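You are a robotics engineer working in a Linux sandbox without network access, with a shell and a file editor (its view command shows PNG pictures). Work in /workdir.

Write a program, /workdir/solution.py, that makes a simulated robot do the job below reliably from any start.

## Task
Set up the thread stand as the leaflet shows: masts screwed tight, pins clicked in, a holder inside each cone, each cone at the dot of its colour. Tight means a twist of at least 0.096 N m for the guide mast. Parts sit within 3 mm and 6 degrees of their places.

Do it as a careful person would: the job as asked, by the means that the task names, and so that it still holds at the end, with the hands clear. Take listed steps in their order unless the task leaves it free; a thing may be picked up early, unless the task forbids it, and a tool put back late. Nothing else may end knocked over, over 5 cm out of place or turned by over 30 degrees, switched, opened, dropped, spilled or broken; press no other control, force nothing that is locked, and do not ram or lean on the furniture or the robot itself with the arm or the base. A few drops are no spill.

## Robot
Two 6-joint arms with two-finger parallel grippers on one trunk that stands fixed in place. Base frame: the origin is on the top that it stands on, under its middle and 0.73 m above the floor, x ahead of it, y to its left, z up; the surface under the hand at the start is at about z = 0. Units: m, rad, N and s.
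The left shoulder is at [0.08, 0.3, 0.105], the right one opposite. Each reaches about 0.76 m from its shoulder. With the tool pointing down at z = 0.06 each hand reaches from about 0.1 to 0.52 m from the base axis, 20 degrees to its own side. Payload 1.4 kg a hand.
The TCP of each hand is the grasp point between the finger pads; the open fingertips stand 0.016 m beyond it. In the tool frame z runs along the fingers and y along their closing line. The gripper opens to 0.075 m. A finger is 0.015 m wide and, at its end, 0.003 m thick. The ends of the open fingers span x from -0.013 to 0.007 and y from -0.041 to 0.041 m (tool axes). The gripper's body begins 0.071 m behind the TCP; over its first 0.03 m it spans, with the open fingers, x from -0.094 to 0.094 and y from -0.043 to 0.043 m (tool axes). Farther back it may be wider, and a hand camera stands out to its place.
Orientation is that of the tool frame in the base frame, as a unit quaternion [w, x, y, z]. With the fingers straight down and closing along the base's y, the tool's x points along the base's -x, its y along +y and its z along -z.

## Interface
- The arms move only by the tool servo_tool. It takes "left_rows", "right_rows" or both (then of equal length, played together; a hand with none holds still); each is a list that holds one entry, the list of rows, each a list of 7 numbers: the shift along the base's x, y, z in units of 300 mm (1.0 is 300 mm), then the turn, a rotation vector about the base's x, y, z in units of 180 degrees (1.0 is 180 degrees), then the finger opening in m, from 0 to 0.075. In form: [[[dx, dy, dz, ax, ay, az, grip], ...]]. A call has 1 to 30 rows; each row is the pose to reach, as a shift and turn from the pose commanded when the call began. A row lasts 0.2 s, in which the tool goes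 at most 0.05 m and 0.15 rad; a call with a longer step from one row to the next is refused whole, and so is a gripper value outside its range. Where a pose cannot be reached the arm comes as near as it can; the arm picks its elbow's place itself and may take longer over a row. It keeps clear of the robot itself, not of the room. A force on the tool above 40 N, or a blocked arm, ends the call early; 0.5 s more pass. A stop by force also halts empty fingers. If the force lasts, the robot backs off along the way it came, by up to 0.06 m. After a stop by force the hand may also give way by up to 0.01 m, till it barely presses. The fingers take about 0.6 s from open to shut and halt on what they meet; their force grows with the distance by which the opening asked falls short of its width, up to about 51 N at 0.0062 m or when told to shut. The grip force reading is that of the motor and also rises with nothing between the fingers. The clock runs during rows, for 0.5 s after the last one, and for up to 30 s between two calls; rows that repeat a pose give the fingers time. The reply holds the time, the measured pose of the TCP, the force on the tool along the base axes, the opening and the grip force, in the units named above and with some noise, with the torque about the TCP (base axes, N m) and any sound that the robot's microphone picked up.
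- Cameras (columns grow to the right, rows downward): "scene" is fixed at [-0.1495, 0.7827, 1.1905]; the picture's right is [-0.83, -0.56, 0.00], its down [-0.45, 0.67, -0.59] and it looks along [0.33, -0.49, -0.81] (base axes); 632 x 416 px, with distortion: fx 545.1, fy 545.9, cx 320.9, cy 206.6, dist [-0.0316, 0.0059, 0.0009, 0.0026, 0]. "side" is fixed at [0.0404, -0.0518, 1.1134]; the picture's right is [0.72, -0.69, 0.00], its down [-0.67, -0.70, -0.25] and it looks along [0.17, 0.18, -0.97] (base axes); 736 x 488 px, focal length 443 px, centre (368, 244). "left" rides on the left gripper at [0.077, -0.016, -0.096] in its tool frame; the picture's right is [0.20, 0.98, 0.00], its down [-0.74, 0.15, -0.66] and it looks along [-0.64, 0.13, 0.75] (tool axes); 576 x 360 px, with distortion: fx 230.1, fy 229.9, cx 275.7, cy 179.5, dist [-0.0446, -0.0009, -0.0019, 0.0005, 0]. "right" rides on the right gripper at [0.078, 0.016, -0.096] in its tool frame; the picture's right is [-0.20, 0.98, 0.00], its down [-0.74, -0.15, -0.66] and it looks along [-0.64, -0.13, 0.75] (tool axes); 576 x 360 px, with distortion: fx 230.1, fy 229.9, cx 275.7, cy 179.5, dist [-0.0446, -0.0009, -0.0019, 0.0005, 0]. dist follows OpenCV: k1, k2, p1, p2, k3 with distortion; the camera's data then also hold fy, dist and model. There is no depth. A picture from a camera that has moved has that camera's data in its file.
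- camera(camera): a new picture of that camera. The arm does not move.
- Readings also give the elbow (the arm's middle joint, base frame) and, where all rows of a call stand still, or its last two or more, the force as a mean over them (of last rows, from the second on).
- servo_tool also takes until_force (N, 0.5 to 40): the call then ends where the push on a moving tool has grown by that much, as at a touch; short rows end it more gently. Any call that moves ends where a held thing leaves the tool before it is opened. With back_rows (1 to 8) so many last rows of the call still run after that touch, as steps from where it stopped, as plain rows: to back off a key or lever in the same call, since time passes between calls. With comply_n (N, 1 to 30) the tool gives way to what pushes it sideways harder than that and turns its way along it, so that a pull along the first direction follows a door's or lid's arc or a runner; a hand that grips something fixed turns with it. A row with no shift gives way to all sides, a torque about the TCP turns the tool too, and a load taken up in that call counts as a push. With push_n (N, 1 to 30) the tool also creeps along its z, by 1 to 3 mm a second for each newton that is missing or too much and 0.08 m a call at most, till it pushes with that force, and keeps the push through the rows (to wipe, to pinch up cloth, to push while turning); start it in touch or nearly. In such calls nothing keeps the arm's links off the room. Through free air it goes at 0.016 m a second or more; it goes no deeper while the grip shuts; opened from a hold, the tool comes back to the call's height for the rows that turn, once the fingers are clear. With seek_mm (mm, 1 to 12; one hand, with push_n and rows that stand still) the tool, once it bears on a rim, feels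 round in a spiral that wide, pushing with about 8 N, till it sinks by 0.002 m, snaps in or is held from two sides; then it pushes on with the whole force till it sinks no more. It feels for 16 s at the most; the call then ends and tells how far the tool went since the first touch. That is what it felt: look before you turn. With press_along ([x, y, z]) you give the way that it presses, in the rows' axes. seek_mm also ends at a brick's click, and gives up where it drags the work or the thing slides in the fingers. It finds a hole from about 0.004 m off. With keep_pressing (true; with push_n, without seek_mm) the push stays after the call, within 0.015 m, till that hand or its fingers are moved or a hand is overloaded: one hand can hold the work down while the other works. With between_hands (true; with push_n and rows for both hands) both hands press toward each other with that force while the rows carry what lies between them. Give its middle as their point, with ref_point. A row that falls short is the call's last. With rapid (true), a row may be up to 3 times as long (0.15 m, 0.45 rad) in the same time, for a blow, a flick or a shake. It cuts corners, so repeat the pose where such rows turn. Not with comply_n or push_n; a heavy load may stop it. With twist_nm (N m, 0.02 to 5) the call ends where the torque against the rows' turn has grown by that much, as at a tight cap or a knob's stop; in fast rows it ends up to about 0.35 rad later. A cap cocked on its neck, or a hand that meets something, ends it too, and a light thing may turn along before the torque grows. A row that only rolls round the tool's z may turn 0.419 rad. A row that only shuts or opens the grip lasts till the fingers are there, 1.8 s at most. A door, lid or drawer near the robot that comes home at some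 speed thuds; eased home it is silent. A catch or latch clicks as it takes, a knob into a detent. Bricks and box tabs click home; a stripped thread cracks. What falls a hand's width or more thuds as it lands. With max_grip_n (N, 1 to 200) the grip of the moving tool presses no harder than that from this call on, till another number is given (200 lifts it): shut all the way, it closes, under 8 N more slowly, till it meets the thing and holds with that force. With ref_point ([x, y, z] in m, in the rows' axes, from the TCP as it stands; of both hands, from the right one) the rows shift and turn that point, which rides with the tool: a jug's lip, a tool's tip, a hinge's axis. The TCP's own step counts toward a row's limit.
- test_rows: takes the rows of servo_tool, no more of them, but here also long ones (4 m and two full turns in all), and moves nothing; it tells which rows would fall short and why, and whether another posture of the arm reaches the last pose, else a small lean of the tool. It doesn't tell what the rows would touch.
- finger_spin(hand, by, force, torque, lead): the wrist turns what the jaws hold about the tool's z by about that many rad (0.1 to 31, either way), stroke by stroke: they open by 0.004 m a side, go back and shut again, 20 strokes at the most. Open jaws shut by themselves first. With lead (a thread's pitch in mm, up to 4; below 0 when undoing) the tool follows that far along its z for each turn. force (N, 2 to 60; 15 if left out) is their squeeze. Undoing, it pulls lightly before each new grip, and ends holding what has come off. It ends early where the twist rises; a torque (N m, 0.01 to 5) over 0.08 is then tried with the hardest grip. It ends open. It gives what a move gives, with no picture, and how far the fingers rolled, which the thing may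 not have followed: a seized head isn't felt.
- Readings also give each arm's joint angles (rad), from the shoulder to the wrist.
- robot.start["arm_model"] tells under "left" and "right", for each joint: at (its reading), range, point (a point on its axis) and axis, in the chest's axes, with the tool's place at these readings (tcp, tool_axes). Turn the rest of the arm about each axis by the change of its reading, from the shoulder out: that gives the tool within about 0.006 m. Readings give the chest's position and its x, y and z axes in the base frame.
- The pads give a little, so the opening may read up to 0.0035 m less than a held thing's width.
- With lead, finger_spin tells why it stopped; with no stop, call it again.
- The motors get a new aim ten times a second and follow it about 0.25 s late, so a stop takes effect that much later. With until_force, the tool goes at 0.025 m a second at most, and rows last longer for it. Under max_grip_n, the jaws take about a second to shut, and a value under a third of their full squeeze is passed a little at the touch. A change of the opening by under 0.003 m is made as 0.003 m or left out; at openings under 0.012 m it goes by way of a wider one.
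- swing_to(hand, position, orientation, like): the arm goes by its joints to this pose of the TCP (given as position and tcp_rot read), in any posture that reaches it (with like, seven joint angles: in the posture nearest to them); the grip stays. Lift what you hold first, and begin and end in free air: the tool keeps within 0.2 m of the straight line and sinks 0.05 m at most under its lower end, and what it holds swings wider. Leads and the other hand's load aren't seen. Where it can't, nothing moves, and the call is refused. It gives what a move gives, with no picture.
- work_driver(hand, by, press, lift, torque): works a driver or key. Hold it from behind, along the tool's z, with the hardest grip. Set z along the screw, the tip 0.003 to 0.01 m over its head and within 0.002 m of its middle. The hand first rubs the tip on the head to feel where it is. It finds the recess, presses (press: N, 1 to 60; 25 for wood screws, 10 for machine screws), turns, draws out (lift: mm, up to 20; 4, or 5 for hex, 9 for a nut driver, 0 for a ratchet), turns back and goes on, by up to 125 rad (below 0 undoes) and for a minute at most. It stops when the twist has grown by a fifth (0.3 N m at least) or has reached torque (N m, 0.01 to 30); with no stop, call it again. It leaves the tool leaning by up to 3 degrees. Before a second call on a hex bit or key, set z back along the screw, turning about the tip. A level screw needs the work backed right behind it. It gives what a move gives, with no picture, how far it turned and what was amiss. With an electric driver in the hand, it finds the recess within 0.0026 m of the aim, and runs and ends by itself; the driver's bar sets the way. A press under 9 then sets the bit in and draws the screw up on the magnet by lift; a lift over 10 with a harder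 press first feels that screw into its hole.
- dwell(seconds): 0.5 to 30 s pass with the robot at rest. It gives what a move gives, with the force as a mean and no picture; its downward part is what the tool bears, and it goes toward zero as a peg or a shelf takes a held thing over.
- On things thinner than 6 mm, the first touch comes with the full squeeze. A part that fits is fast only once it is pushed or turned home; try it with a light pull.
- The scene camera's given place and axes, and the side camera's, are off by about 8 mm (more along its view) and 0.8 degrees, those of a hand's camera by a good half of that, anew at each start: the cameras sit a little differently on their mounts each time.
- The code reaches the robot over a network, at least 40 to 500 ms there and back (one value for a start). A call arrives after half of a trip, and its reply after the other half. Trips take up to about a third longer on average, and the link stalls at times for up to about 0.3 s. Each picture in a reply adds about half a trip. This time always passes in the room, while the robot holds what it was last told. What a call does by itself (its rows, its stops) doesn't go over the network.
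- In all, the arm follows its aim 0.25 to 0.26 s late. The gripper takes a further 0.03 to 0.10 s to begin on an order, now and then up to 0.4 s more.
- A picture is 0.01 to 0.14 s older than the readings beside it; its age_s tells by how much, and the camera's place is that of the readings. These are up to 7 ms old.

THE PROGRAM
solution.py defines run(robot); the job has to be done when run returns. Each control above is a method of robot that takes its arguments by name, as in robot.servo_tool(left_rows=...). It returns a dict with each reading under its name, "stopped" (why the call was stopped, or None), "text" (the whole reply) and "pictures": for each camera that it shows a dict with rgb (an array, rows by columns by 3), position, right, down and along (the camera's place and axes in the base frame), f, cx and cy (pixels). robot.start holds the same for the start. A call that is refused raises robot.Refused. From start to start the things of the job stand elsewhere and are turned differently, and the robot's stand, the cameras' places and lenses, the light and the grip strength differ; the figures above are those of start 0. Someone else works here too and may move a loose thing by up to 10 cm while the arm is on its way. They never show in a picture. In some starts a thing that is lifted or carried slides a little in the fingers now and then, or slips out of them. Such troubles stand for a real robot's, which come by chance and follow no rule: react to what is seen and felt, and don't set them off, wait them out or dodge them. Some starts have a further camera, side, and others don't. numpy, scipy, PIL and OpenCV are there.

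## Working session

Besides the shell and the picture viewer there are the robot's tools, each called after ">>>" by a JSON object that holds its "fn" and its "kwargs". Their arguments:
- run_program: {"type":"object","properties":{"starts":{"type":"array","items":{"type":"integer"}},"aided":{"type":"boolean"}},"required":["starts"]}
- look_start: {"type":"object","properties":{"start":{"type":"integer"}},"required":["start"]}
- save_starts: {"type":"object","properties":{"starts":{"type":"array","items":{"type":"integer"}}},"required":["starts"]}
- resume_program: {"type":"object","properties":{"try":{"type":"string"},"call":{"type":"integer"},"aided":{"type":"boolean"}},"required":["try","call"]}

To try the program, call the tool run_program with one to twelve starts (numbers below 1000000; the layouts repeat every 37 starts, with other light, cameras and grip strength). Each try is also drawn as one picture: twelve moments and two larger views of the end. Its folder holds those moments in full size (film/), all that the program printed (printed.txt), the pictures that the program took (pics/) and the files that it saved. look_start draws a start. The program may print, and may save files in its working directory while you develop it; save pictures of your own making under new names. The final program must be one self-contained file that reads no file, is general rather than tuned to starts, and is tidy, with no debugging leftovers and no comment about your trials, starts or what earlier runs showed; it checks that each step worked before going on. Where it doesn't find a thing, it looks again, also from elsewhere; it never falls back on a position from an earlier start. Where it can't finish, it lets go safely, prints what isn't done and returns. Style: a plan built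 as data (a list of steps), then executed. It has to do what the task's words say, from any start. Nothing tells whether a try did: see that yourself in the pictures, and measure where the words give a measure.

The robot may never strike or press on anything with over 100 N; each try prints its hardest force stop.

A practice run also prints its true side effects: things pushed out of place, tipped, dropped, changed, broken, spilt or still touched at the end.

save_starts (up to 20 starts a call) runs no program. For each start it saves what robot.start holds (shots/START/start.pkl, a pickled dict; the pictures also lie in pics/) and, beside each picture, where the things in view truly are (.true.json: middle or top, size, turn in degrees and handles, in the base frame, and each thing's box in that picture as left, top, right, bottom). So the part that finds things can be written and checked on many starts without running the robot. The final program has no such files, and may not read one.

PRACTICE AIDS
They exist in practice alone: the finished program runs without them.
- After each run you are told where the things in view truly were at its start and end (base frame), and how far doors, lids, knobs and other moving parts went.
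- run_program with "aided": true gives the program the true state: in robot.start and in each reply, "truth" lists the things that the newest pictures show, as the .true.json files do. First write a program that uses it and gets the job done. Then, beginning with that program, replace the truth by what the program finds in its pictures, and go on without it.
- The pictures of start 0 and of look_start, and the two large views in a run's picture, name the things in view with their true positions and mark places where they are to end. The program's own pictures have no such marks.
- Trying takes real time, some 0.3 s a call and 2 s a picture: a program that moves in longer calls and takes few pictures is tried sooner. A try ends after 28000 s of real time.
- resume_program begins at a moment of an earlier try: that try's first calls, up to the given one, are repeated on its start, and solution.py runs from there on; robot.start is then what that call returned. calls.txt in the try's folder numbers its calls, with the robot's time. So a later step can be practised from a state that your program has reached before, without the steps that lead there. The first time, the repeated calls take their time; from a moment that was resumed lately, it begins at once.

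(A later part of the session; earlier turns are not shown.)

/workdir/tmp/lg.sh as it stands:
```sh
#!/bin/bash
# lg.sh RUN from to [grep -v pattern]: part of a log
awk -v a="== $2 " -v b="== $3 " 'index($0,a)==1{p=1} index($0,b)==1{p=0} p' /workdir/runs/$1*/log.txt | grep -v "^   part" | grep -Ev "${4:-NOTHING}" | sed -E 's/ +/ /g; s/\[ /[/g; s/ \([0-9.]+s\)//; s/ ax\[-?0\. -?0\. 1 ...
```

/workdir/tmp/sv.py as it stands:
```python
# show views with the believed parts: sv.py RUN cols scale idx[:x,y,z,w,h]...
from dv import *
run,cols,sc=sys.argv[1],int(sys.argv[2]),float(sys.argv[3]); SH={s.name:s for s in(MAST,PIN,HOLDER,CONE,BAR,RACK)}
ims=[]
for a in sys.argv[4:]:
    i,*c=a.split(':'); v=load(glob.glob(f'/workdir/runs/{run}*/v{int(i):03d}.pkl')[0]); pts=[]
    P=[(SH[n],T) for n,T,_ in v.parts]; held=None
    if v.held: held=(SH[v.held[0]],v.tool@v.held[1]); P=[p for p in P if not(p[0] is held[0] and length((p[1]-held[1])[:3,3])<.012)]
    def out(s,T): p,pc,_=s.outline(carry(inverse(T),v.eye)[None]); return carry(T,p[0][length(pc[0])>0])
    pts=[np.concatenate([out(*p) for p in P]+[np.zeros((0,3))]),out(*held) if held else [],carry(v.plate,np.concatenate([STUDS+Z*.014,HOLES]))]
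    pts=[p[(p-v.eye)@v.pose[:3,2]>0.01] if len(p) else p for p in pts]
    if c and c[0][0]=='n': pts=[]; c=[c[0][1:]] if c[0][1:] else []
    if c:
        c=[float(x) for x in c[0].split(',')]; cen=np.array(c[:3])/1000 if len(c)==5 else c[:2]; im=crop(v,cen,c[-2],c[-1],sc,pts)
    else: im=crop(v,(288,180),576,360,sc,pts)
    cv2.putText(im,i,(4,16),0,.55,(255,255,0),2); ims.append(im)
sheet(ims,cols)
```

View /workdir/tmp/m.png

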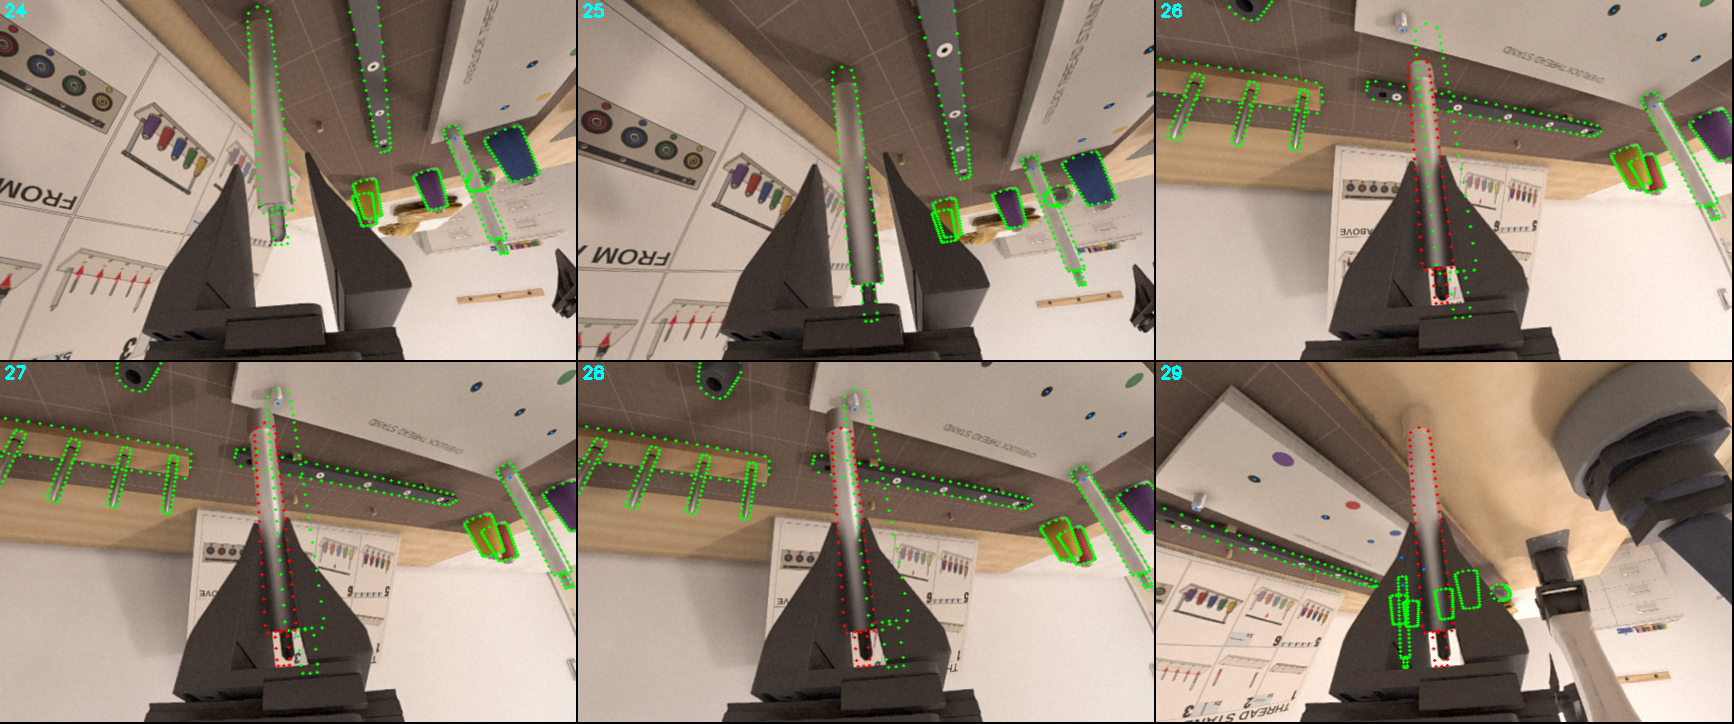

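```bash
cd /workdir/tmp; python3 sv.py 035_start89 4 4 26:268,70,100,100 27:268,70,100,100 28:268,70,100,100 29:268,70,100,100 26:n268,70,100,100 27:n268,70,100,100 28:n268,70,100,100 29:n268,70,100,100; sed -n 1,215p ../src/e_parts.py
```

```text
# ---------------------------------------------------------------- the parts
# A part's frame lies in its foot, z along its axis. The bar lies along its x.

def beads(start, end, radius, pitch=None):
    """Spheres along a line: x, y, z and radius."""
    start, end = np.asarray(start, float), np.asarray(end, float)
    count = int(np.ceil(length(end - start) / (pitch or 1.3 * radius))) + 1
    return np.c_[np.linspace(start, end, count), np.full(count, radius)]


def rod_beads(rods):
    """Rods are rows of two ends and two radii."""
    return np.concatenate([beads(rod[:3], rod[3:6], (rod[6] + rod[7]) / 2) for rod in np.asarray(rods)])


@dataclass(eq=False)
class Shape:
    """A round part as a stack of frusta: lower z, upper z, lower radius, upper radius.

    drawn: the frusta whose outline shows in a picture, if not the same.
    finish: "dark", "white", "coloured" or "shiny".
    """
    name: str
    finish: str
    mass: float
    frusta: np.ndarray
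    drawn: np.ndarray = None

    @property
    def height(self):
        return self.frusta[:, 1].max()

    @property
    def middle(self):
        return Z * self.height / 2

    def radius(self, z):
        return np.interp(z, self.frusta[:, :2].ravel(), self.frusta[:, 2:].ravel())

    def level_of(self, width):
        """How far from its foot a tapered part has this width."""
        return np.interp(-width / 2, -self.frusta[:, 2:].ravel(), self.frusta[:, :2].ravel())

    def rods(self):
        return np.array([[0, 0, low, 0, 0, high, wide, narrow] for low, high, wide, narrow in self.frusta])

    def hulls(self):
        return [np.r_[circle(12) * wide + Z * low, circle(12) * narrow + Z * high] for low, high, wide, narrow in self.frusta]

    def core(self):
        """Points well inside the part, toward its ends."""
        return np.outer([0.3, 0.55, 0.8] if self.finish == "shiny" else [0.2, 0.7], Z * self.height)

    def outline(self, eyes):
        """For eyes in the part's frame: runs of three points on the outline, each point with
        the piece of line that it stands for and a direction that leads out of the part."""
        toward, away, level = np.arctan2(eyes[:, 1:2], eyes[:, :1]), length(eyes[:, None, :2]), eyes[:, 2:]
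        pieces = []
        for low, high, wide, narrow in self.frusta if self.drawn is None else self.drawn:
            slope = (narrow - wide) / (high - low)
            half = np.arccos(np.clip((wide + slope * (level - low)) / away, -1, 1))
            count = 3 * int(np.ceil((high - low) / 0.022))
            z = (low + (np.arange(count) + 0.5) / count * (high - low))[:, None]
            for side in (-1, 1):
                out = radial(toward + side * half)
                pieces.append((out * (wide + slope * (z - low)) + z * Z, (out * slope + Z) * (high - low) / count, out))
            count = 6 if wide > 8 * MM else 3
            for z, radius, way in ((low, wide, -1), (high, narrow, 1)):
                capped = (level - z) * way > 0
                arc = np.where(capped, np.pi - half, half)
                out = radial(toward + np.pi * capped + arc * (2 * np.arange(count) + 1 - count) / count)
                pieces.append((out * radius + z * Z, np.cross(Z, out) * radius * 2 * arc[..., None] / count, out + way * Z))
        return [np.concatenate(column, 1) for column in zip(*(np.broadcast_arrays(*piece) for piece in pieces))]


class BoxShape(Shape):
    """A flat box that lies along its x."""

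    def __init__(self, name, finish, mass, size):
        self.half = np.array(size) * MM / 2
        super().__init__(name, finish, mass, np.array([[0, 2 * self.half[2], self.half[1], self.half[1]]]))

    def rods(self):
        return np.array([[*(self.half * [-1, 0, 1]), *(self.half * [1, 0, 1]), self.half[1], self.half[1]]])

    def core(self):
        return self.half * lattice([-0.9, -0.45, 0.45, 0.9], [0], [1.5])

    def hulls(self):
        return [box_corners(self.half * [low, -1, 0], self.half * [low + 0.25, 1, 2]) for low in np.arange(-1, 1, 0.25)]

    def outline(self, eyes):
        pieces = []
        for along, count in enumerate((24, 3)):
            steps = (2 * np.arange(count)[:, None] + 1 - count) / count * np.eye(3)[along]
            for side, level in itertools.product((-1, 1), repeat=2):
                faces = np.array([np.eye(3)[1 - along] * side, Z * level])
                facing = (eyes - self.middle) @ faces.T > abs(faces) @ self.half
                shows = (facing[:, 0] != facing[:, 1])[:, None, None]
                piece = np.eye(3)[along] * 2 * self.half / count * (1, 5)[along]
                pieces.append(((steps + faces.sum(0)) * self.half + self.middle, piece * shows, faces.sum(0)))
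        return [np.concatenate(column, 1) for column in zip(*(np.broadcast_arrays(*piece) for piece in pieces))]


class Rings(Shape):
    """Circles in the top of a part, lighter than what is round them or, with way -1, darker."""

    def __init__(self, middles, radius, way):
        super().__init__("rings", "white", 0, np.zeros((1, 4)))
        ring = np.tile(circle(12), (len(middles), 1))
        self.lines = np.repeat(middles, 12, 0) + ring * radius, np.cross(Z, ring) * radius * np.pi / 6, ring * way

    def outline(self, eyes):
        points, pieces, outward = (np.broadcast_to(column, (len(eyes), *column.shape)) for column in self.lines)
        return points, pieces * (eyes[:, None, 2:] > points[..., 2:]), outward


def millimetres(*rows):
    return np.array(rows) * MM


MAST = Shape("mast", "shiny", 0.08, millimetres([0, 16, 8.5, 8.5], [16, 135, 7.5, 7.5], [135, 150, 3, 3]),
             millimetres([0, 135, 7.6, 7.5], [135, 150, 3, 3]))
PIN = Shape("pin", "shiny", 0.025, millimetres([0, 60, 4, 4], [60, 68, 4, 2.2]), millimetres([0, 66, 3.9, 3.9]))
RODS = (MAST, PIN)
HOLDER = Shape("holder", "dark", 0.01, millimetres([0, 28, 13, 9]))
CONE = Shape("cone", "coloured", 0.06, millimetres([0, 73, 24, 17], [73, 85, 10.5, 10]), millimetres([6.5, 74.5, 23, 16.5]))
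BAR = BoxShape("guide bar", "dark", 0.06, (330, 16, 8))
COLLAR = Shape("collar", "shiny", 0, millimetres([0, 16, 8.3, 8.3]))
PLUG = Shape("plug", "dark", 0, millimetres([0, 12, 3.6, 3.7]))
BORE, EYELETS = Rings([Z * HOLDER.height], 4.4 * MM, -1), Rings(np.outer(STATIONS, X) + Z * BAR.height, 4.9 * MM, 1)
# What shows best of a part that the hand holds.
TELLTALES = {MAST: (COLLAR,), PIN: (PLUG,), HOLDER: (HOLDER, BORE), CONE: (CONE,), BAR: (EYELETS,)}
RACK = BoxShape("rack of pins", "coloured", 0.05, (214, 32, 12))
RACK_HOLES = np.outer(np.arange(-2, 3), X * 0.045)
WOOD = 0.42 * np.exp(0.63j)


@dataclass(eq=False)
class Place:
    """Where a part may be let go; for a seat on the plate, in the plate's frame.

    mouth: how far above that the part comes free of the hole, stud or pin.
    """
    pose: np.ndarray
    mouth: float = 0.0
    on_plate: bool = False

    def now(self, locator):
        return locator.plate @ self.pose if self.on_plate else self.pose


def seats(points, level, mouth):
    return [Place(frame([x, y, level]), mouth, True) for x, y, _ in points]


FASTENING_TRAVEL = 4 * MM
PIN_TOP = PIN.height - 12 * MM
SEATS = {MAST: seats(STUDS, FASTENING_TRAVEL, 10 * MM), PIN: seats(HOLES, FASTENING_TRAVEL - 12 * MM, 8 * MM),
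         HOLDER: seats(HOLES, 0, PIN_TOP), CONE: seats(HOLES, 0, PIN_TOP),
         BAR: [Place(moved(turn(2, np.pi / 2), STUDS.mean(0) + 0.135 * Z), 15 * MM, True)]}


@dataclass(eq=False)
class Part:
    """mouth: how far it has to rise to come free. seat: its Place on the plate, and local its pose there.

    propped: it rests on or against other things. origin: the Place where it was first found.
    sureness: how well the pictures bear it out at present; trusted: they have done so beyond doubt.
    """
    shape: Shape
    pose: np.ndarray
    colour: complex = None
    mouth: float = 0.0
    seat: Place = None
    local: np.ndarray = None
    origin: Place = None
    fastened: bool = False
    propped: bool = False
    sureness: float = 0.0
    trusted: bool = False

    @property
    def foot(self):
        return self.pose[:3, 3]

    @property
    def axis(self):
        return self.pose[:3, 2]

    @property
    def middle(self):
        return carry(self.pose, self.shape.middle)

    @property
    def upright(self):
        return self.axis[2] > 0.8

    @property
    def lying(self):
        return abs(self.axis[2]) < 0.7

    @property
    def signs(self):
        """The shapes by which it shows in a picture."""
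        return (PIN, PLUG) if self.shape is PIN and not self.mouth else (self.shape,)

    def rods(self):
        rods = self.shape.rods()
        return np.c_[carry(self.pose, rods[:, :3]), carry(self.pose, rods[:, 3:6]), rods[:, 6:]]


# ---------------------------------------------------------------- parts in pictures

@functools.lru_cache(32)
```

View /workdir/tmp/m.png

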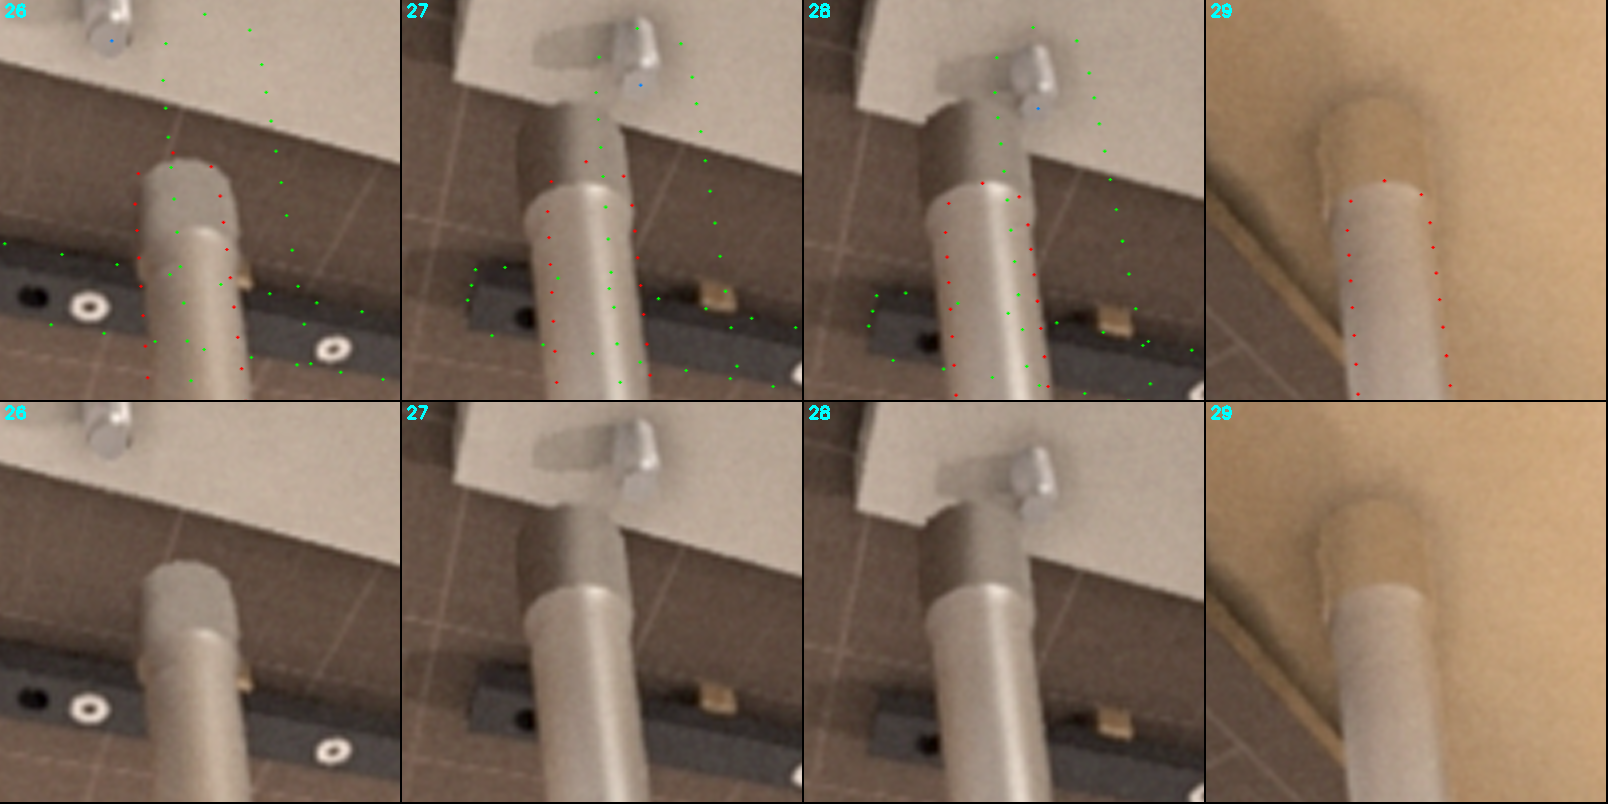

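```bash
cd /workdir/tmp; ./lg.sh 035_start100 3 4 'truth: held|glide foot' | awk '/dab foot/{gsub(/ dab foot /,"");sub(/ aim.*/,"");printf "%s",$0;d=1;next} {if(d)print "";d=0;print}' | cut -c1-700 | head -120
```

```text
== 3 click a pin in (1 of 5) call 304 t754 real 989 cpu 40 mem 325
 first_leg -> right lean 54 at [0. 0. 50.] skew 0.00 to [261.6 245.7 19. ] goal
 [304 t754] pick right pin[430.6 -110.2 9. ] s0.55
 v52 r t766 eye [328 17 84] doubt 6>6.4 plate 0/0 mat 12/109 
!!! click a pin in (1 of 5): something is no longer where it was
 [308 t766] inspect holder[343.2 -160.1 9. ] s0.00
 v53 r t773 eye [266 -168 213] doubt 7>6.9 plate 0/0 mat 72/150 
 refind -> True holder[342.8 -155.9 9. ] s0.00
 inspect -> 1 holder[342.8 -155.9 9. ] s1.00
 first_leg -> right lean 54 at [0. 0. 50.] skew 0.00 to [261.5 245.6 19. ] goal
 [310 t773] pick right pin[433.5 -111.2 9. ] s0.55
 v54 r t780 eye [335 18 82] doubt 6>6.4 plate 0/0 mat 12/105 
!!! click a pin in (1 of 5): something is no longer where it was
 [312 t780] inspect holder[342.8 -155.9 9. ] s0.00
 v55 r t786 eye [290 -164 228] doubt 7>4.2 plate 39/41 mat 86/174 
 refind -> True holder[341.7 -159. 9. ] s0.00
 inspect -> 1 holder[341.7 -159. 9. ] s1.00
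 first_leg -> right lean 54 at [0. 0. 50.] skew 0.00 to [262.6 247.5 19. ] goal
 [314 t786] pick right pin[428.9 -155.2 9. ] s0.55
 v56 r t791 eye [267 -135 75] doubt 4>4.0 plate 0/0 mat 36/83 
 watch -> pin[432.1 -155.8 9. ] s0.55
 v57 r t793 eye [303 -137 58] doubt 4>4.2 plate 0/0 mat 7/42 
 watch -> pin[436.1 -155.6 9. ] s0.55
 settle -> 2.2
 close -> w 6.5 of 8.0
 pick -> foot[40.2 0. 31.4] ax[-82. -0. -57.3] w6.5
 [323 t799] put right
 place_for -> wanted
 touch_off -> foot[37.3 -0. 29.4] ax[-82. -0. -57.3] w6.5
 [328 t809] regard foot[37.3 -0. 29.4] ax[-82. -0. -57.3] w6.5
 v58 r t809 eye [320 119 73] doubt 5>5.0 plate 10/76 mat 7/103 
 regard -> foot[37.2 -0.7 29.4] ax[-82. 1.1 -57.2] w6.5
[-12.2 -137.6 0.8][-11.4 -135.1 1.1][-12.7 -135.7 6.9][-13.2 -138. 0.8][-11.9 -137.8 0.7][-12.2 -136.3 0.9][-12.1 -136. 0.9][-11.4 -134. 1. ][-10.5 -135.4 1.7][-13.2 -134.3 0.8][-9.6 -135.7 1.3][-11.5 -136.3 5.9][-13.3 -135.6 10.6][-12.4 -136.7 15.1][-10.7 -133.8 7.3][-12. -138. 0.4][-12.3 -136.4 0.7][-11. -135.6 0.6][-12.8 -135.2 0.6][-10.8 -135.5 0.8][-10.9 -137.3 6.9][-11. -134.9 7.4][-10.1 -135.9 6.5][-13.2 -137.2 12. ][-11.3 -133.4 0.5][-13. -137.2 10.7][-12.3 -135.5 10.5]
!!! click a pin in (1 of 5): the pin does not find its seat
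 [364 t906] put right
 place_for -> OTHER [235.7 -132.2 9. ]
 [366 t915] regard foot[37.2 -0.7 29.4] ax[-82. 1.1 -57.2] w6.5
 v59 r t915 eye [110 -109 67] doubt 4>4.7 plate 22/77 mat 14/129 
 regard -> foot[37.4 0.3 29.4] ax[-81.7 -0.5 -57.6] w6.5
 put -> off [7.5 0.3 3.8] 3.8] [-0.2 -2.3 -0.5]
 [371 t920] release off [7.5 0.3 3.8]
 first_leg -> left lean 0 at [0. 0. 50.] skew 0.00 to [262.6 247.5 19. ] goal
 [374 t923] inspect pin[243.7 -132.1 9. ] s0.55
 v60 l t938 eye [225 -123 243] doubt 4>2.2 plate 135/135 mat 180/185 
 v61 l t942 eye [171 2 195] doubt 2>2.2 plate 12/12 mat 195/206 
 refind -> False pin[243.7 -132.1 9. ] s0.55
 v62 l t946 eye [107 -172 183] doubt 3>2.4 plate 77/77 mat 180/200 
 refind -> False pin[243.7 -132.1 9. ] s0.55
 v63 l t954 eye [375 -38 216] doubt 2>2.3 plate 20/22 mat 166/178 
 refind -> False pin[243.7 -132.1 9. ] s0.55
 [385 t954] lose pin[243.7 -132.1 9. ] s0.55
 inspect -> 0 pin[243.7 -132.1 9. ] s0.55
!!! click a pin in (1 of 5): the pin is no longer where it was
 [385 t954] inspect cone[363.3 424.8 9. ] hue-85 s0.00
 v64 l t959 eye [322 434 241] doubt 3>2.2 plate 132/134 mat 200/255 
 refind -> True cone[355. 439.9 108.4] ax[-1. 6. -100.] hue-85 s0.00
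 inspect -> 1 cone[355. 439.9 108.4] ax[-1. 6. -100.] hue-85 s1.00
 [387 t959] inspect holder[186.6 -144.8 9.5] ax[-3. -3. 100.] s0.00
 v65 r t969 eye [115 -155 222] doubt 3>2.6 plate 129/143 mat 121/167 
 refind -> True holder[188.9 -143.9 10. ] ax[-6. -4. 100.] s0.00
 inspect -> 1 holder[188.9 -143.9 10. ] ax[-6. -4. 100.] s1.00
 v66 r t973 eye [156 -60 264] doubt 3>2.7 plate 66/69 mat 174/240 
 v67 r t980 eye [214 -300 245] doubt 3>3.1 plate 26/26 mat 165/225 
 v68 r t983 eye [399 -182 238] doubt 3>2.7 plate 31/31 mat 266/293 
 [396 t983] add pin[225.7 -136.2 13. ] ax[100. -3. 0.] s0.69
 [396 t983] inspect cone[441.2 469.4 9. ] hue-0 s0.00
 v69 l t997 eye [368 412 217] doubt 3>3.3 plate 0/0 mat 1/77 
 refind -> True cone[439. 470.1 9. ] hue-0 s0.00
 inspect -> 1 cone[439. 470.1 9. ] hue-0 s1.00
 [400 t997] inspect pin[225.7 -136.2 13. ] ax[100. -3. 0.] s0.69
 v70 r t1004 eye [214 -170 236] doubt 3>2.7 plate 16/16 mat 156/249 
 v71 r t1011 eye [314 -309 179] doubt 3>3.0 plate 48/70 mat 64/211 
 refind -> True pin[226.9 -135. 13. ] ax[100. -3. 0.] s0.69
 inspect -> 2 pin[226.9 -135. 13. ] ax[100. -3. 0.] s1.00
 first_leg -> right lean 54 at [0. 0. 50.] skew 0.00 to [262.7 247.9 19. ] goal
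 [405 t1011] pick right pin[427.2 -200.2 9. ] s0.55
 v72 r t1020 eye [326 -73 82] doubt 3>3.3 plate 0/0 mat 4/49 
!!! click a pin in (1 of 5): something is no longer where it was
 [408 t1020] inspect holder[337. -243.9 9. ] s0.00
 v73 r t1022 eye [359 -111 186] doubt 3>3.1 plate 0/0 mat 56/103 
 refind -> True holder[329.7 -241.5 9. ] s0.00
 inspect -> 1 holder[329.7 -241.5 9. ] s1.00
 first_leg -> right lean 54 at [0. 0. 50.] skew 0.00 to [262.7 247.9 19. ] goal
 [410 t1022] pick right pin[431.5 -201.8 9. ] s0.55
 v74 r t1026 eye [303 -103 79] doubt 3>3.3 plate 0/0 mat 0/37 
 watch -> pin[434.9 -202.3 9. ] s0.55
 v75 r t1028 eye [332 -122 57] doubt 3>3.4 plate 0/0 mat 0/13 
 watch -> pin[436.5 -206.9 9. ] s0.55
 settle -> 1.5
 close -> w 5.8 of 8.0
 pick -> foot[37.8 0. 34.3] ax[-80.9 0. -58.8] w5.8
 [417 t1032] put right
 place_for -> wanted
 touch_off -> foot[35.8 0. 32.8] ax[-80.9 0. -58.8] w5.8
 [422 t1043] regard foot[35.8 0. 32.8] ax[-80.9 0. -58.8] w5.8
 v76 r t1043 eye [301 81 77] doubt 3>3.4 plate 10/135 mat 5/110 
 regard -> foot[36.2 -0.2 32.2] ax[-80.9 0.3 -58.8] w5.8
[-11.5 -137.6 6.4][-11.6 -136.4 0. ][-12.8 -136.5 -0. ][-12.7 -135.6 -0.1][-12.7 -136.7 0. ][-11. -135.8 -0.2][-11.4 -137.4 -0.4][-10.9 -135. -0.3][-12.8 -134.1 -0.2][-9.8 -135. 1.5][-10. -136.8 3.3][-15. -136.2 11.6][-10.5 -133.7 -0.3][-12.5 -137.8 -0.4][-12.5 -136.7 -0.6][-12. -136.5 -0.5][-12.3 -135.5 -0.4][-9.7 -136.7 -0.2][-11.2 -134.8 -0.2][-12.6 -134.4 -0.5][-10.8 -136.4 -0.5][-9.9 -137.7 0.2][-14. -135.7 5.7][-12.3 -135.5 7. ][-12.6 -136.5 10.8][-9.8 -133.5 1. ]
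!!! click a pin in (1 of 5): the pin does not find its seat
 [454 t1133] put right
 place_for -> OTHER [222. -101.6 9. ]
 [456 t1141] regard foot[36.2 -0.2 32.2] ax[-80.9 0.3 -58.8] w5.8
 v77 r t1141 eye [234 -232 68] doubt 3>2.8 plate 73/236 mat 40/127 
 regard -> foot[36.9 -0.1 31.4] ax[-81.5 -0. -57.9] w5.8
 put -> off [0.9 1.7 2.4] 2.4] [0.5 -0. -0.2]
 [460 t1145] release off [0.9 1.7 2.4]
```

```bash
cd /workdir; sed -n 215,423p src/e_parts.py
```

```text
@functools.lru_cache(32)
def likeness(view, finish, colour):
    """The image in which a finish shows best. For a dark, grey or coloured one it tells
    how much each pixel is like it: 1 at the most, about 0 if unlike."""
    if finish in ("shiny", "white"):
        return np.log(view.rgb) if finish == "shiny" else view.light
    tint = cv2.GaussianBlur(np.log(view.rgb), (0, 0), 0.7)
    tint = chroma(tint.reshape(-1, 3)).reshape(tint.shape[:2])
    if finish == "dark":
        away = np.hypot(abs(tint + 0.02j) / 0.22, np.maximum(view.light + 1.3, 0) / 0.8)
    elif finish == "grey":
        away = np.hypot(abs(tint) / 0.4, np.minimum(view.light + 0.6, 0) / 0.6)
    else:
        away = np.hypot(np.maximum(1 - (tint / colour).real, 0), 1.5 * (tint / colour).imag) * max(1, 0.7 / abs(colour) - 0.3)
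    return (1 - np.log2(1 + np.minimum(away, 1.7))).astype(np.float32)


def evidence(view, shape, colour, poses, blur, sharp):
    """For each pose: the pixels of its outline that the picture bears out, that are in sight, and all.

    The picture is probed blur pixels inside and outside the outline. sharp: a strong edge
    counts more than a faint one, which tells its place better than whether it is there.
    """
    eyes = carry(inverse(poses), view.eye)
    points, pieces, outward = shape.outline(eyes)
    sights = points - eyes[:, None]
    distance = length(sights)
    across = np.cross(pieces, sights) * (view.focal[0] / distance ** 2)[..., None]
    weight = length(across)
    step = unit(across) * (np.sign(dot(across, outward)) * blur * distance / view.focal[0])[..., None]
    inner, outer = view.project(carry(poses, points - step)), view.project(carry(poses, points + step))
    seen = np.minimum(*(sample(view.depth, pixels, cv2.INTER_NEAREST) for pixels in (inner, outer))) > distance
    image = np.atleast_3d(likeness(view, shape.finish, colour))
    inside, outside = (sample(image, pixels).reshape(len(poses), -1, 3, image.shape[2]) for pixels in (inner, outer))
    steps = inside - outside
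    if shape.finish == "shiny":
        contrast = (length(steps - 0.6 * steps.mean(-1, keepdims=True)).min(2) / 0.06) ** 2
        fit = (np.log1p(contrast) / 3 if sharp else contrast / (contrast + 1)) * (abs(chroma(inside.mean(2))) < 0.55)
    else:
        fit = np.tanh(steps / (0.7 if sharp else 0.4)).mean((2, 3))
    runs = weight.reshape(len(poses), -1, 3).sum(2)
    in_sight = runs * seen.reshape(len(poses), -1, 3).all(2)
    return np.array([(fit * in_sight).sum(1), in_sight.sum(1), runs.sum(1)])


def support(views, signs, colour, poses, blur=1.2, sharp=False):
    """The evidence of several views for all the signs of a part together."""
    total = np.zeros((3, len(poses)))
    middles = carry(poses, signs[0].middle)
    for view, shape in itertools.product(views, signs):
        ahead = unit(middles - view.eye) @ view.pose[:3, 2]
        near = np.flatnonzero((ahead > 0.45) & (length(middles - view.eye) < 0.5))
        for first in range(0, len(near), 2000):
            batch = near[first:first + 2000]
            total[:, batch] += evidence(view, shape, colour, poses[batch], blur, sharp)
    return total


def share(total, doubt=30):
    """The share of the outline in sight that is borne out; little to go by counts against it."""
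    return total[0] / (total[1] + doubt)


def best_pose(views, signs, colour, moves, spreads, chance, firmness=2):
    """Fit a part to pictures. moves(steps) gives poses for steps that are about spreads in size.

    Gives the pose and its merit. firmness: what it costs to go beyond the spreads.
    """
    middle, cover = np.zeros(len(spreads)), np.eye(len(spreads))
    widest = 1.5 if signs[0].finish == "shiny" else 3
    for blur in (3, 2.2, 1.5, 1.2, 1.1, 1.0):
        steps = np.r_[[middle], chance.multivariate_normal(middle, cover, 60 * len(spreads))]
        good, in_sight, _ = support(views, signs, colour, moves(steps * spreads), min(blur, widest), blur < 1.5)
        merit = good - 0.25 * in_sight - firmness * np.log1p(steps ** 2).sum(1)
        best = steps[np.argsort(-merit)[:6 * len(spreads)]]
        middle, cover = best.mean(0), 1.5 * np.cov(best.T) + 0.1 * cover
    return moves(middle[None] * spreads)[0], merit.max()


class Finder:
    """Finds the parts that rest on the table in pictures whose poses are known."""

    def __init__(self, world, chance):
        self.world, self.locator, self.chance = world, world.locator, chance

    def ground(self, points):
        """The level of what lies under points, the loose bar and the rack included."""
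        levels = self.locator.floor(points)
        for part in self.world.parts:
            if part.shape in (BAR, RACK) and not part.seat:
                levels = np.where(within(part.pose, part.shape.half[:2], points), part.foot[2] + part.shape.height, levels)
        return levels

    def rested(self, shape, middles, attitudes):
        """Poses with these attitudes, their middles over middles, let down on what is under them."""
        poses = moved(attitudes, middles - carry(attitudes, shape.middle))
        corners = carry(poses, np.concatenate(shape.hulls()))
        return moved(poses, Z * (self.locator.floor(corners) - corners[..., 2]).max(-1)[..., None])

    def laid(self, shape, middles, heading):
        """Poses of a part on its side, its middle over middles, that bridge the steps under it."""
        levels = np.linspace(0, shape.height, 10)
        along, radii = levels - shape.height / 2, shape.radius(levels)
        track = middles[:, None] + np.outer(along, radial(heading))
        sides = np.outer(0.6 * radii, radial(heading + np.pi / 2))
        heights = np.maximum(self.ground(track + sides), self.ground(track - sides)) + radii
        slopes = (heights[:, None, 5:] - heights[:, :5, None]) / (along[5:] - along[:5, None])
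        bridges = (heights[:, :5, None] - slopes * along[:5, None]).reshape(-1, 25)
        slope = np.take_along_axis(slopes.reshape(-1, 25), bridges.argmax(1)[:, None], 1)[:, 0]
        attitudes = turn(2, heading) @ turn(1, np.pi / 2 - np.arctan(slope))
        return moved(attitudes, np.c_[middles[:, :2], bridges.max(1)] - carry(attitudes, shape.middle))

    def fit(self, views, part, reach):
        """Bring the pose of a resting part into line with the pictures; gives how well they bear it out."""
        shape, start, middle = part.shape, part.pose, part.middle
        astride = np.ptp(self.ground(carry(start, np.concatenate(shape.hulls()) * [1.15, 1.15, 1]))) > 0
        swing, standing = 3 * reach / shape.height, False
        if part.propped or part.lying and astride:
            spreads = [reach, reach, reach, swing, swing, swing]
        elif shape in (BAR, RACK):
            spreads = [reach, reach, reach * (shape is BAR), 0, 0, 4 * reach]
        elif part.seat:
            spreads = [0, 0, reach * (shape not in RODS), 0.04, 0.04, 0]
        elif part.mouth or part.lying:
            spreads = [reach, reach, 0, 0, 0, swing * part.lying]
        else:
            spreads, standing = [reach, reach, 0, *[0.25 * astride * (shape not in RODS)] * 2, 0], True
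        spreads, pivot = np.array(spreads), frame(0 * Z if part.seat else shape.middle)

        def moves(steps):
            steps = steps @ np.eye(6)[spreads > 0]
            if standing:
                return self.rested(shape, middle + steps[:, :3], nudge(frame(0 * Z, start[:3, :3]), steps * [0, 0, 0, 1, 1, 1]))
            return nudge(start @ pivot, steps) @ inverse(pivot)

        part.pose, _ = best_pose(views, part.signs, part.colour, moves, spreads[spreads > 0], self.chance)
        if part.seat:
            part.local = inverse(self.locator.plate) @ part.pose
        shares = [share(support(views, (sign,), part.colour, part.pose[None]), doubt) for sign, doubt in zip(part.signs, (30, 8))]
        return np.prod(np.maximum(shares, 0)) ** (1 / len(shares))

    def search(self, views, shape, colour, cells, taken, fallen):
        """The parts of one kind that the pictures show over cells, the surest first.

        taken: the parts that are known already. fallen: it may have come to rest in any way.
        """
        @functools.cache
        def widened(view, finish):
            return cv2.dilate(likeness(view, finish, colour), np.ones((4, 4), np.uint8))

        def filled(points, finish="grey" if shape in RODS else shape.finish):
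            like, count = 0, 0.1
            for view in views:
                seen = view.sees(points) & (length(points - view.eye) < 0.5)
                like, count = like + seen * np.maximum(sample(widened(view, finish), view.project(points)), 0), count + seen
            return (like + 0.038) / count

        def likely(batches):
            poses = np.concatenate([poses[filled(carry(poses, shape.core())).min(1) > 0.3] for poses in batches])
            if shape is PIN:
                poses = poses[filled(carry(poses, PLUG.middle), "dark") > 0.4]
            return poses[self.chance.permutation(len(poses))[:40000 if shape in RODS else 5000]]

        families, propped = [self.rested(shape, cells, np.eye(4))] if shape is MAST else [], []
        if fallen and shape in (CONE, HOLDER):
            levels = self.locator.floor(cells)[:, None] + shape.radius(0) + np.arange(6, 60, 9) * MM
            middles = (cells[:, None] * [1, 1, 0] + levels[..., None] * Z).reshape(-1, 3)
            middles = np.repeat(middles[np.argsort(-filled(middles))[:400]], 25, 0)
            propped = likely([axis_frame(middles, self.chance.normal(size=middles.shape)) @ frame(-shape.middle)])
        levels = self.locator.floor(cells)[:, None] + np.r_[shape.height / 2, shape.radius(shape.height / 2) + [0, 0.009 * fallen]]
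        cells = cells[filled(cells[:, None] * [1, 1, 0] + levels[..., None] * Z).max(1) > 0.42]
        if shape in (BAR, RACK):
            flat = cells * [1, 1, 0] + Z * self.locator.floor(cells)[:, None]
            poses = likely(moved(turn(2, heading), flat) for heading in np.arange(0, np.pi, 0.035))
            families.append(self.rested(shape, poses[:, :3, 3], frame(0 * Z, poses[:, :3, :3])))
        elif shape is not MAST:
            families += [likely([self.rested(shape, cells, turn(0, flip))]) for flip in (0, np.pi)[:1 + (fallen and shape is HOLDER)]]
        if shape in (CONE, HOLDER) or shape in RODS and fallen:
            headings = np.linspace(0, 2 * np.pi, 96 if shape in RODS else 16, endpoint=False).reshape(2, -1)
            families += [likely(self.laid(shape, cells, heading) for heading in half) for half in headings]
        return self.pick_out(views, Part(shape, None, colour), families, propped, taken)

    def pick_out(self, views, kind, families, propped, taken):
        """Fit the best poses of each family, and keep those that are borne out and leave each other room."""
        shape, fitted = kind.shape, []
        for poses in families + [propped] * bool(len(propped)):
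            scores = share(support(views, kind.signs, kind.colour, poses, 1.5 if shape in RODS else 3))
            middles = carry(poses, shape.middle)
            for _ in range(8):
                if not len(scores) or scores.max() < 0.35:
                    break
                part = Part(shape, poses[scores.argmax()], kind.colour, propped=poses is propped)
                scores[length(middles - part.middle) < max(0.02, shape.height / 3)] = 0
                if not any(clash(part, other) for other in taken):
                    part.sureness = self.fit(views, part, 3 * MM) + (-0.1 if part.propped else 0.04 * part.upright)
                    fitted.append(part)
        found = []
        for part in sorted(fitted, key=lambda part: -part.sureness):
            if part.sureness > 0.35 and not any(clash(part, other) for other in found):
                found.append(part)
        return found


def clash(part, other):
    """Whether two parts would take the same room."""
    mine, theirs = rod_beads(part.rods()), rod_beads(other.rods())
    return (length(mine[:, None, :3] - theirs[:, :3]) < 0.75 * (mine[:, 3:] + theirs[:, 3])).any()
```

```bash
cd /workdir/tmp; grep -E "^  v[0-9]+ |^== " ../runs/035_start100/log.txt | sed -E 's/ +/ /g; s/\[ /[/; s/ eye//; s/ doubt//; s/ plate/ p/; s/ mat/ m/; s/ call.*//' | head -95 | paste - - | cut -c1-150
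```

```text
== 0 find the base p and the parts	 v0 l t11 [87 83 381] 354>8.2 p 271/271 m 0/0 
 v1 l t14 [84 188 314] 14>5.3 p 249/253 m 3/53 	 v2 l t18 [112 -64 302] 13>4.9 p 243/243 m 124/135 
 v3 l t27 [357 82 348] 13>4.2 p 186/191 m 117/120 	 v4 l t37 [312 -121 330] 6>3.9 p 159/159 m 106/108 
 v5 r t47 [184 -43 313] 57>5.4 p 233/233 m 109/130 	 v6 r t49 [200 57 330] 10>5.5 p 269/269 m 96/110 
 v7 r t54 [130 -101 284] 14>4.8 p 169/170 m 135/186 	 v8 r t59 [351 -26 283] 9>4.8 p 198/201 m 48/90 
 v9 r t67 [12 100 241] 6>4.1 p 261/274 m 44/72 	 v10 l t78 [298 316 307] 7>5.7 p 0/0 m 79/144 
 v11 r t88 [284 -250 326] 6>6.5 p 0/0 m 0/60 	 v12 l t98 [86 483 283] 7>6.8 p 0/0 m 14/36 
 v13 r t112 [86 -131 295] 7>7.3 p 0/0 m 0/0 	 v14 l t127 [24 -58 295] 5>3.8 p 115/115 m 84/87 
 v15 l t136 [319 361 319] 5>5.6 p 0/0 m 37/91 	 v16 r t148 [-79 161 325] 5>4.8 p 52/54 m 0/0 
 v17 l t163 [79 497 338] 7>7.1 p 0/0 m 0/0 	 v18 r t190 [81 -179 288] 5>4.7 p 25/34 m 103/182 
 v19 r t193 [132 -86 317] 4>3.9 p 52/54 m 172/219 	 v20 l t202 [447 308 306] 5>5.2 p 0/0 m 33/189 
 v21 l t208 [268 453 281] 5>5.1 p 0/0 m 7/113 	 v22 l t211 [436 585 290] 6>6.7 p 0/0 m 0/42 
 v23 l t218 [352 153 307] 4>4.3 p 0/37 m 38/213 	 v24 r t226 [260 -219 255] 4>4.6 p 0/0 m 0/23 
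 v25 l t235 [356 412 318] 6>5.5 p 2/3 m 58/129 	 v26 l t242 [308 200 307] 4>3.5 p 2/7 m 251/293 
 v27 l t248 [518 563 327] 6>6.2 p 0/0 m 7/47 	 v28 r t257 [275 -317 254] 5>4.8 p 0/0 m 6/40 
 v29 l t269 [322 540 320] 5>5.5 p 8/9 m 1/93 	 v30 r t282 [266 -304 308] 6>5.9 p 0/0 m 0/16 
 v31 l t292 [309 179 276] 3>3.6 p 0/0 m 103/165 	 v32 l t296 [364 329 260] 4>4.3 p 0/0 m 26/54 
 v33 r t302 [265 -314 261] 5>5.1 p 0/0 m 0/28 	 v34 r t307 [-12 33 344] 4>4.5 p 19/31 m 0/0 
 v35 l t319 [602 366 315] 5>5.5 p 0/0 m 52/107 	 v36 r t330 [374 -240 324] 5>5.1 p 0/0 m 38/133 
 v37 l t340 [242 489 301] 5>5.2 p 0/0 m 1/16 	 v38 l t345 [536 312 331] 5>4.9 p 0/0 m 62/206 
 v39 l t355 [470 500 295] 5>5.8 p 0/3 m 0/78 	== 1 screw a mast tight (1 of 2)
 v40 l t365 [438 131 190] 4>3.7 p 16/22 m 138/176 	 v41 l t367 [432 153 168] 4>3.3 p 22/22 m 154/183 
 v42 l t380 [157 51 223] 3>2.4 p 79/79 m 198/214 	 v43 l t410 [165 57 216] 2>2.2 p 75/76 m 193/208 
 v44 l t417 [169 -89 239] 3>2.6 p 88/88 m 140/162 	 v45 l t419 [151 -112 232] 3>2.6 p 52/54 m 144/160 
== 2 screw a mast tight (2 of 2)	 v46 l t549 [442 271 197] 6>3.4 p 82/82 m 124/147 
 v47 l t551 [436 294 169] 3>2.9 p 89/89 m 136/154 	 v48 l t565 [92 294 219] 3>2.5 p 192/192 m 87/198 
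 v49 l t606 [114 247 211] 2>2.0 p 199/201 m 103/219 	 v50 l t609 [171 212 240] 2>2.2 p 113/114 m 67/195 
 v51 l t611 [160 186 232] 2>2.2 p 108/108 m 81/155 	== 3 click a pin in (1 of 5)
 v52 r t766 [328 17 84] 6>6.4 p 0/0 m 12/109 	 v53 r t773 [266 -168 213] 7>6.9 p 0/0 m 72/150 
 v54 r t780 [335 18 82] 6>6.4 p 0/0 m 12/105 	 v55 r t786 [290 -164 228] 7>4.2 p 39/41 m 86/174 
 v56 r t791 [267 -135 75] 4>4.0 p 0/0 m 36/83 	 v57 r t793 [303 -137 58] 4>4.2 p 0/0 m 7/42 
 v58 r t809 [320 119 73] 5>5.0 p 10/76 m 7/103 	 v59 r t915 [110 -109 67] 4>4.7 p 22/77 m 14/129 
 v60 l t938 [225 -123 243] 4>2.2 p 135/135 m 180/185 	 v61 l t942 [171 2 195] 2>2.2 p 12/12 m 195/206 
 v62 l t946 [107 -172 183] 3>2.4 p 77/77 m 180/200 	 v63 l t954 [375 -38 216] 2>2.3 p 20/22 m 166/178 
 v64 l t959 [322 434 241] 3>2.2 p 132/134 m 200/255 	 v65 r t969 [115 -155 222] 3>2.6 p 129/143 m 121/167 
 v66 r t973 [156 -60 264] 3>2.7 p 66/69 m 174/240 	 v67 r t980 [214 -300 245] 3>3.1 p 26/26 m 165/225 
 v68 r t983 [399 -182 238] 3>2.7 p 31/31 m 266/293 	 v69 l t997 [368 412 217] 3>3.3 p 0/0 m 1/77 
 v70 r t1004 [214 -170 236] 3>2.7 p 16/16 m 156/249 	 v71 r t1011 [314 -309 179] 3>3.0 p 48/70 m 64/211 
 v72 r t1020 [326 -73 82] 3>3.3 p 0/0 m 4/49 	 v73 r t1022 [359 -111 186] 3>3.1 p 0/0 m 56/103 
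 v74 r t1026 [303 -103 79] 3>3.3 p 0/0 m 0/37 	 v75 r t1028 [332 -122 57] 3>3.4 p 0/0 m 0/13 
 v76 r t1043 [301 81 77] 3>3.4 p 10/135 m 5/110 	 v77 r t1141 [234 -232 68] 3>2.8 p 73/236 m 40/127 
== 4 click a pin in (2 of 5)	 v78 l t1156 [150 323 192] 3>3.0 p 0/0 m 69/174 
 v79 l t1165 [164 -27 211] 2>1.9 p 46/53 m 227/236 	 v80 l t1169 [77 -175 189] 2>2.1 p 186/194 m 175/200 
 v81 l t1172 [225 -183 238] 2>1.8 p 125/131 m 179/187 	 v82 l t1180 [319 5 213] 2>2.0 p 22/25 m 158/206 
 v83 l t1186 [296 390 232] 2>1.7 p 88/88 m 290/312 	 v84 l t1190 [355 584 236] 2>2.6 p 32/32 m 131/185 
 v85 r t1199 [95 -246 236] 3>2.6 p 110/137 m 60/166 	 v86 r t1204 [290 -21 231] 2>2.4 p 36/37 m 126/198 
 v87 r t1208 [60 7 261] 2>2.5 p 132/146 m 61/89 	 v88 l t1219 [407 414 231] 2>2.9 p 0/0 m 18/124 
 v89 r t1227 [117 -148 241] 2>2.2 p 143/158 m 94/153 	
```

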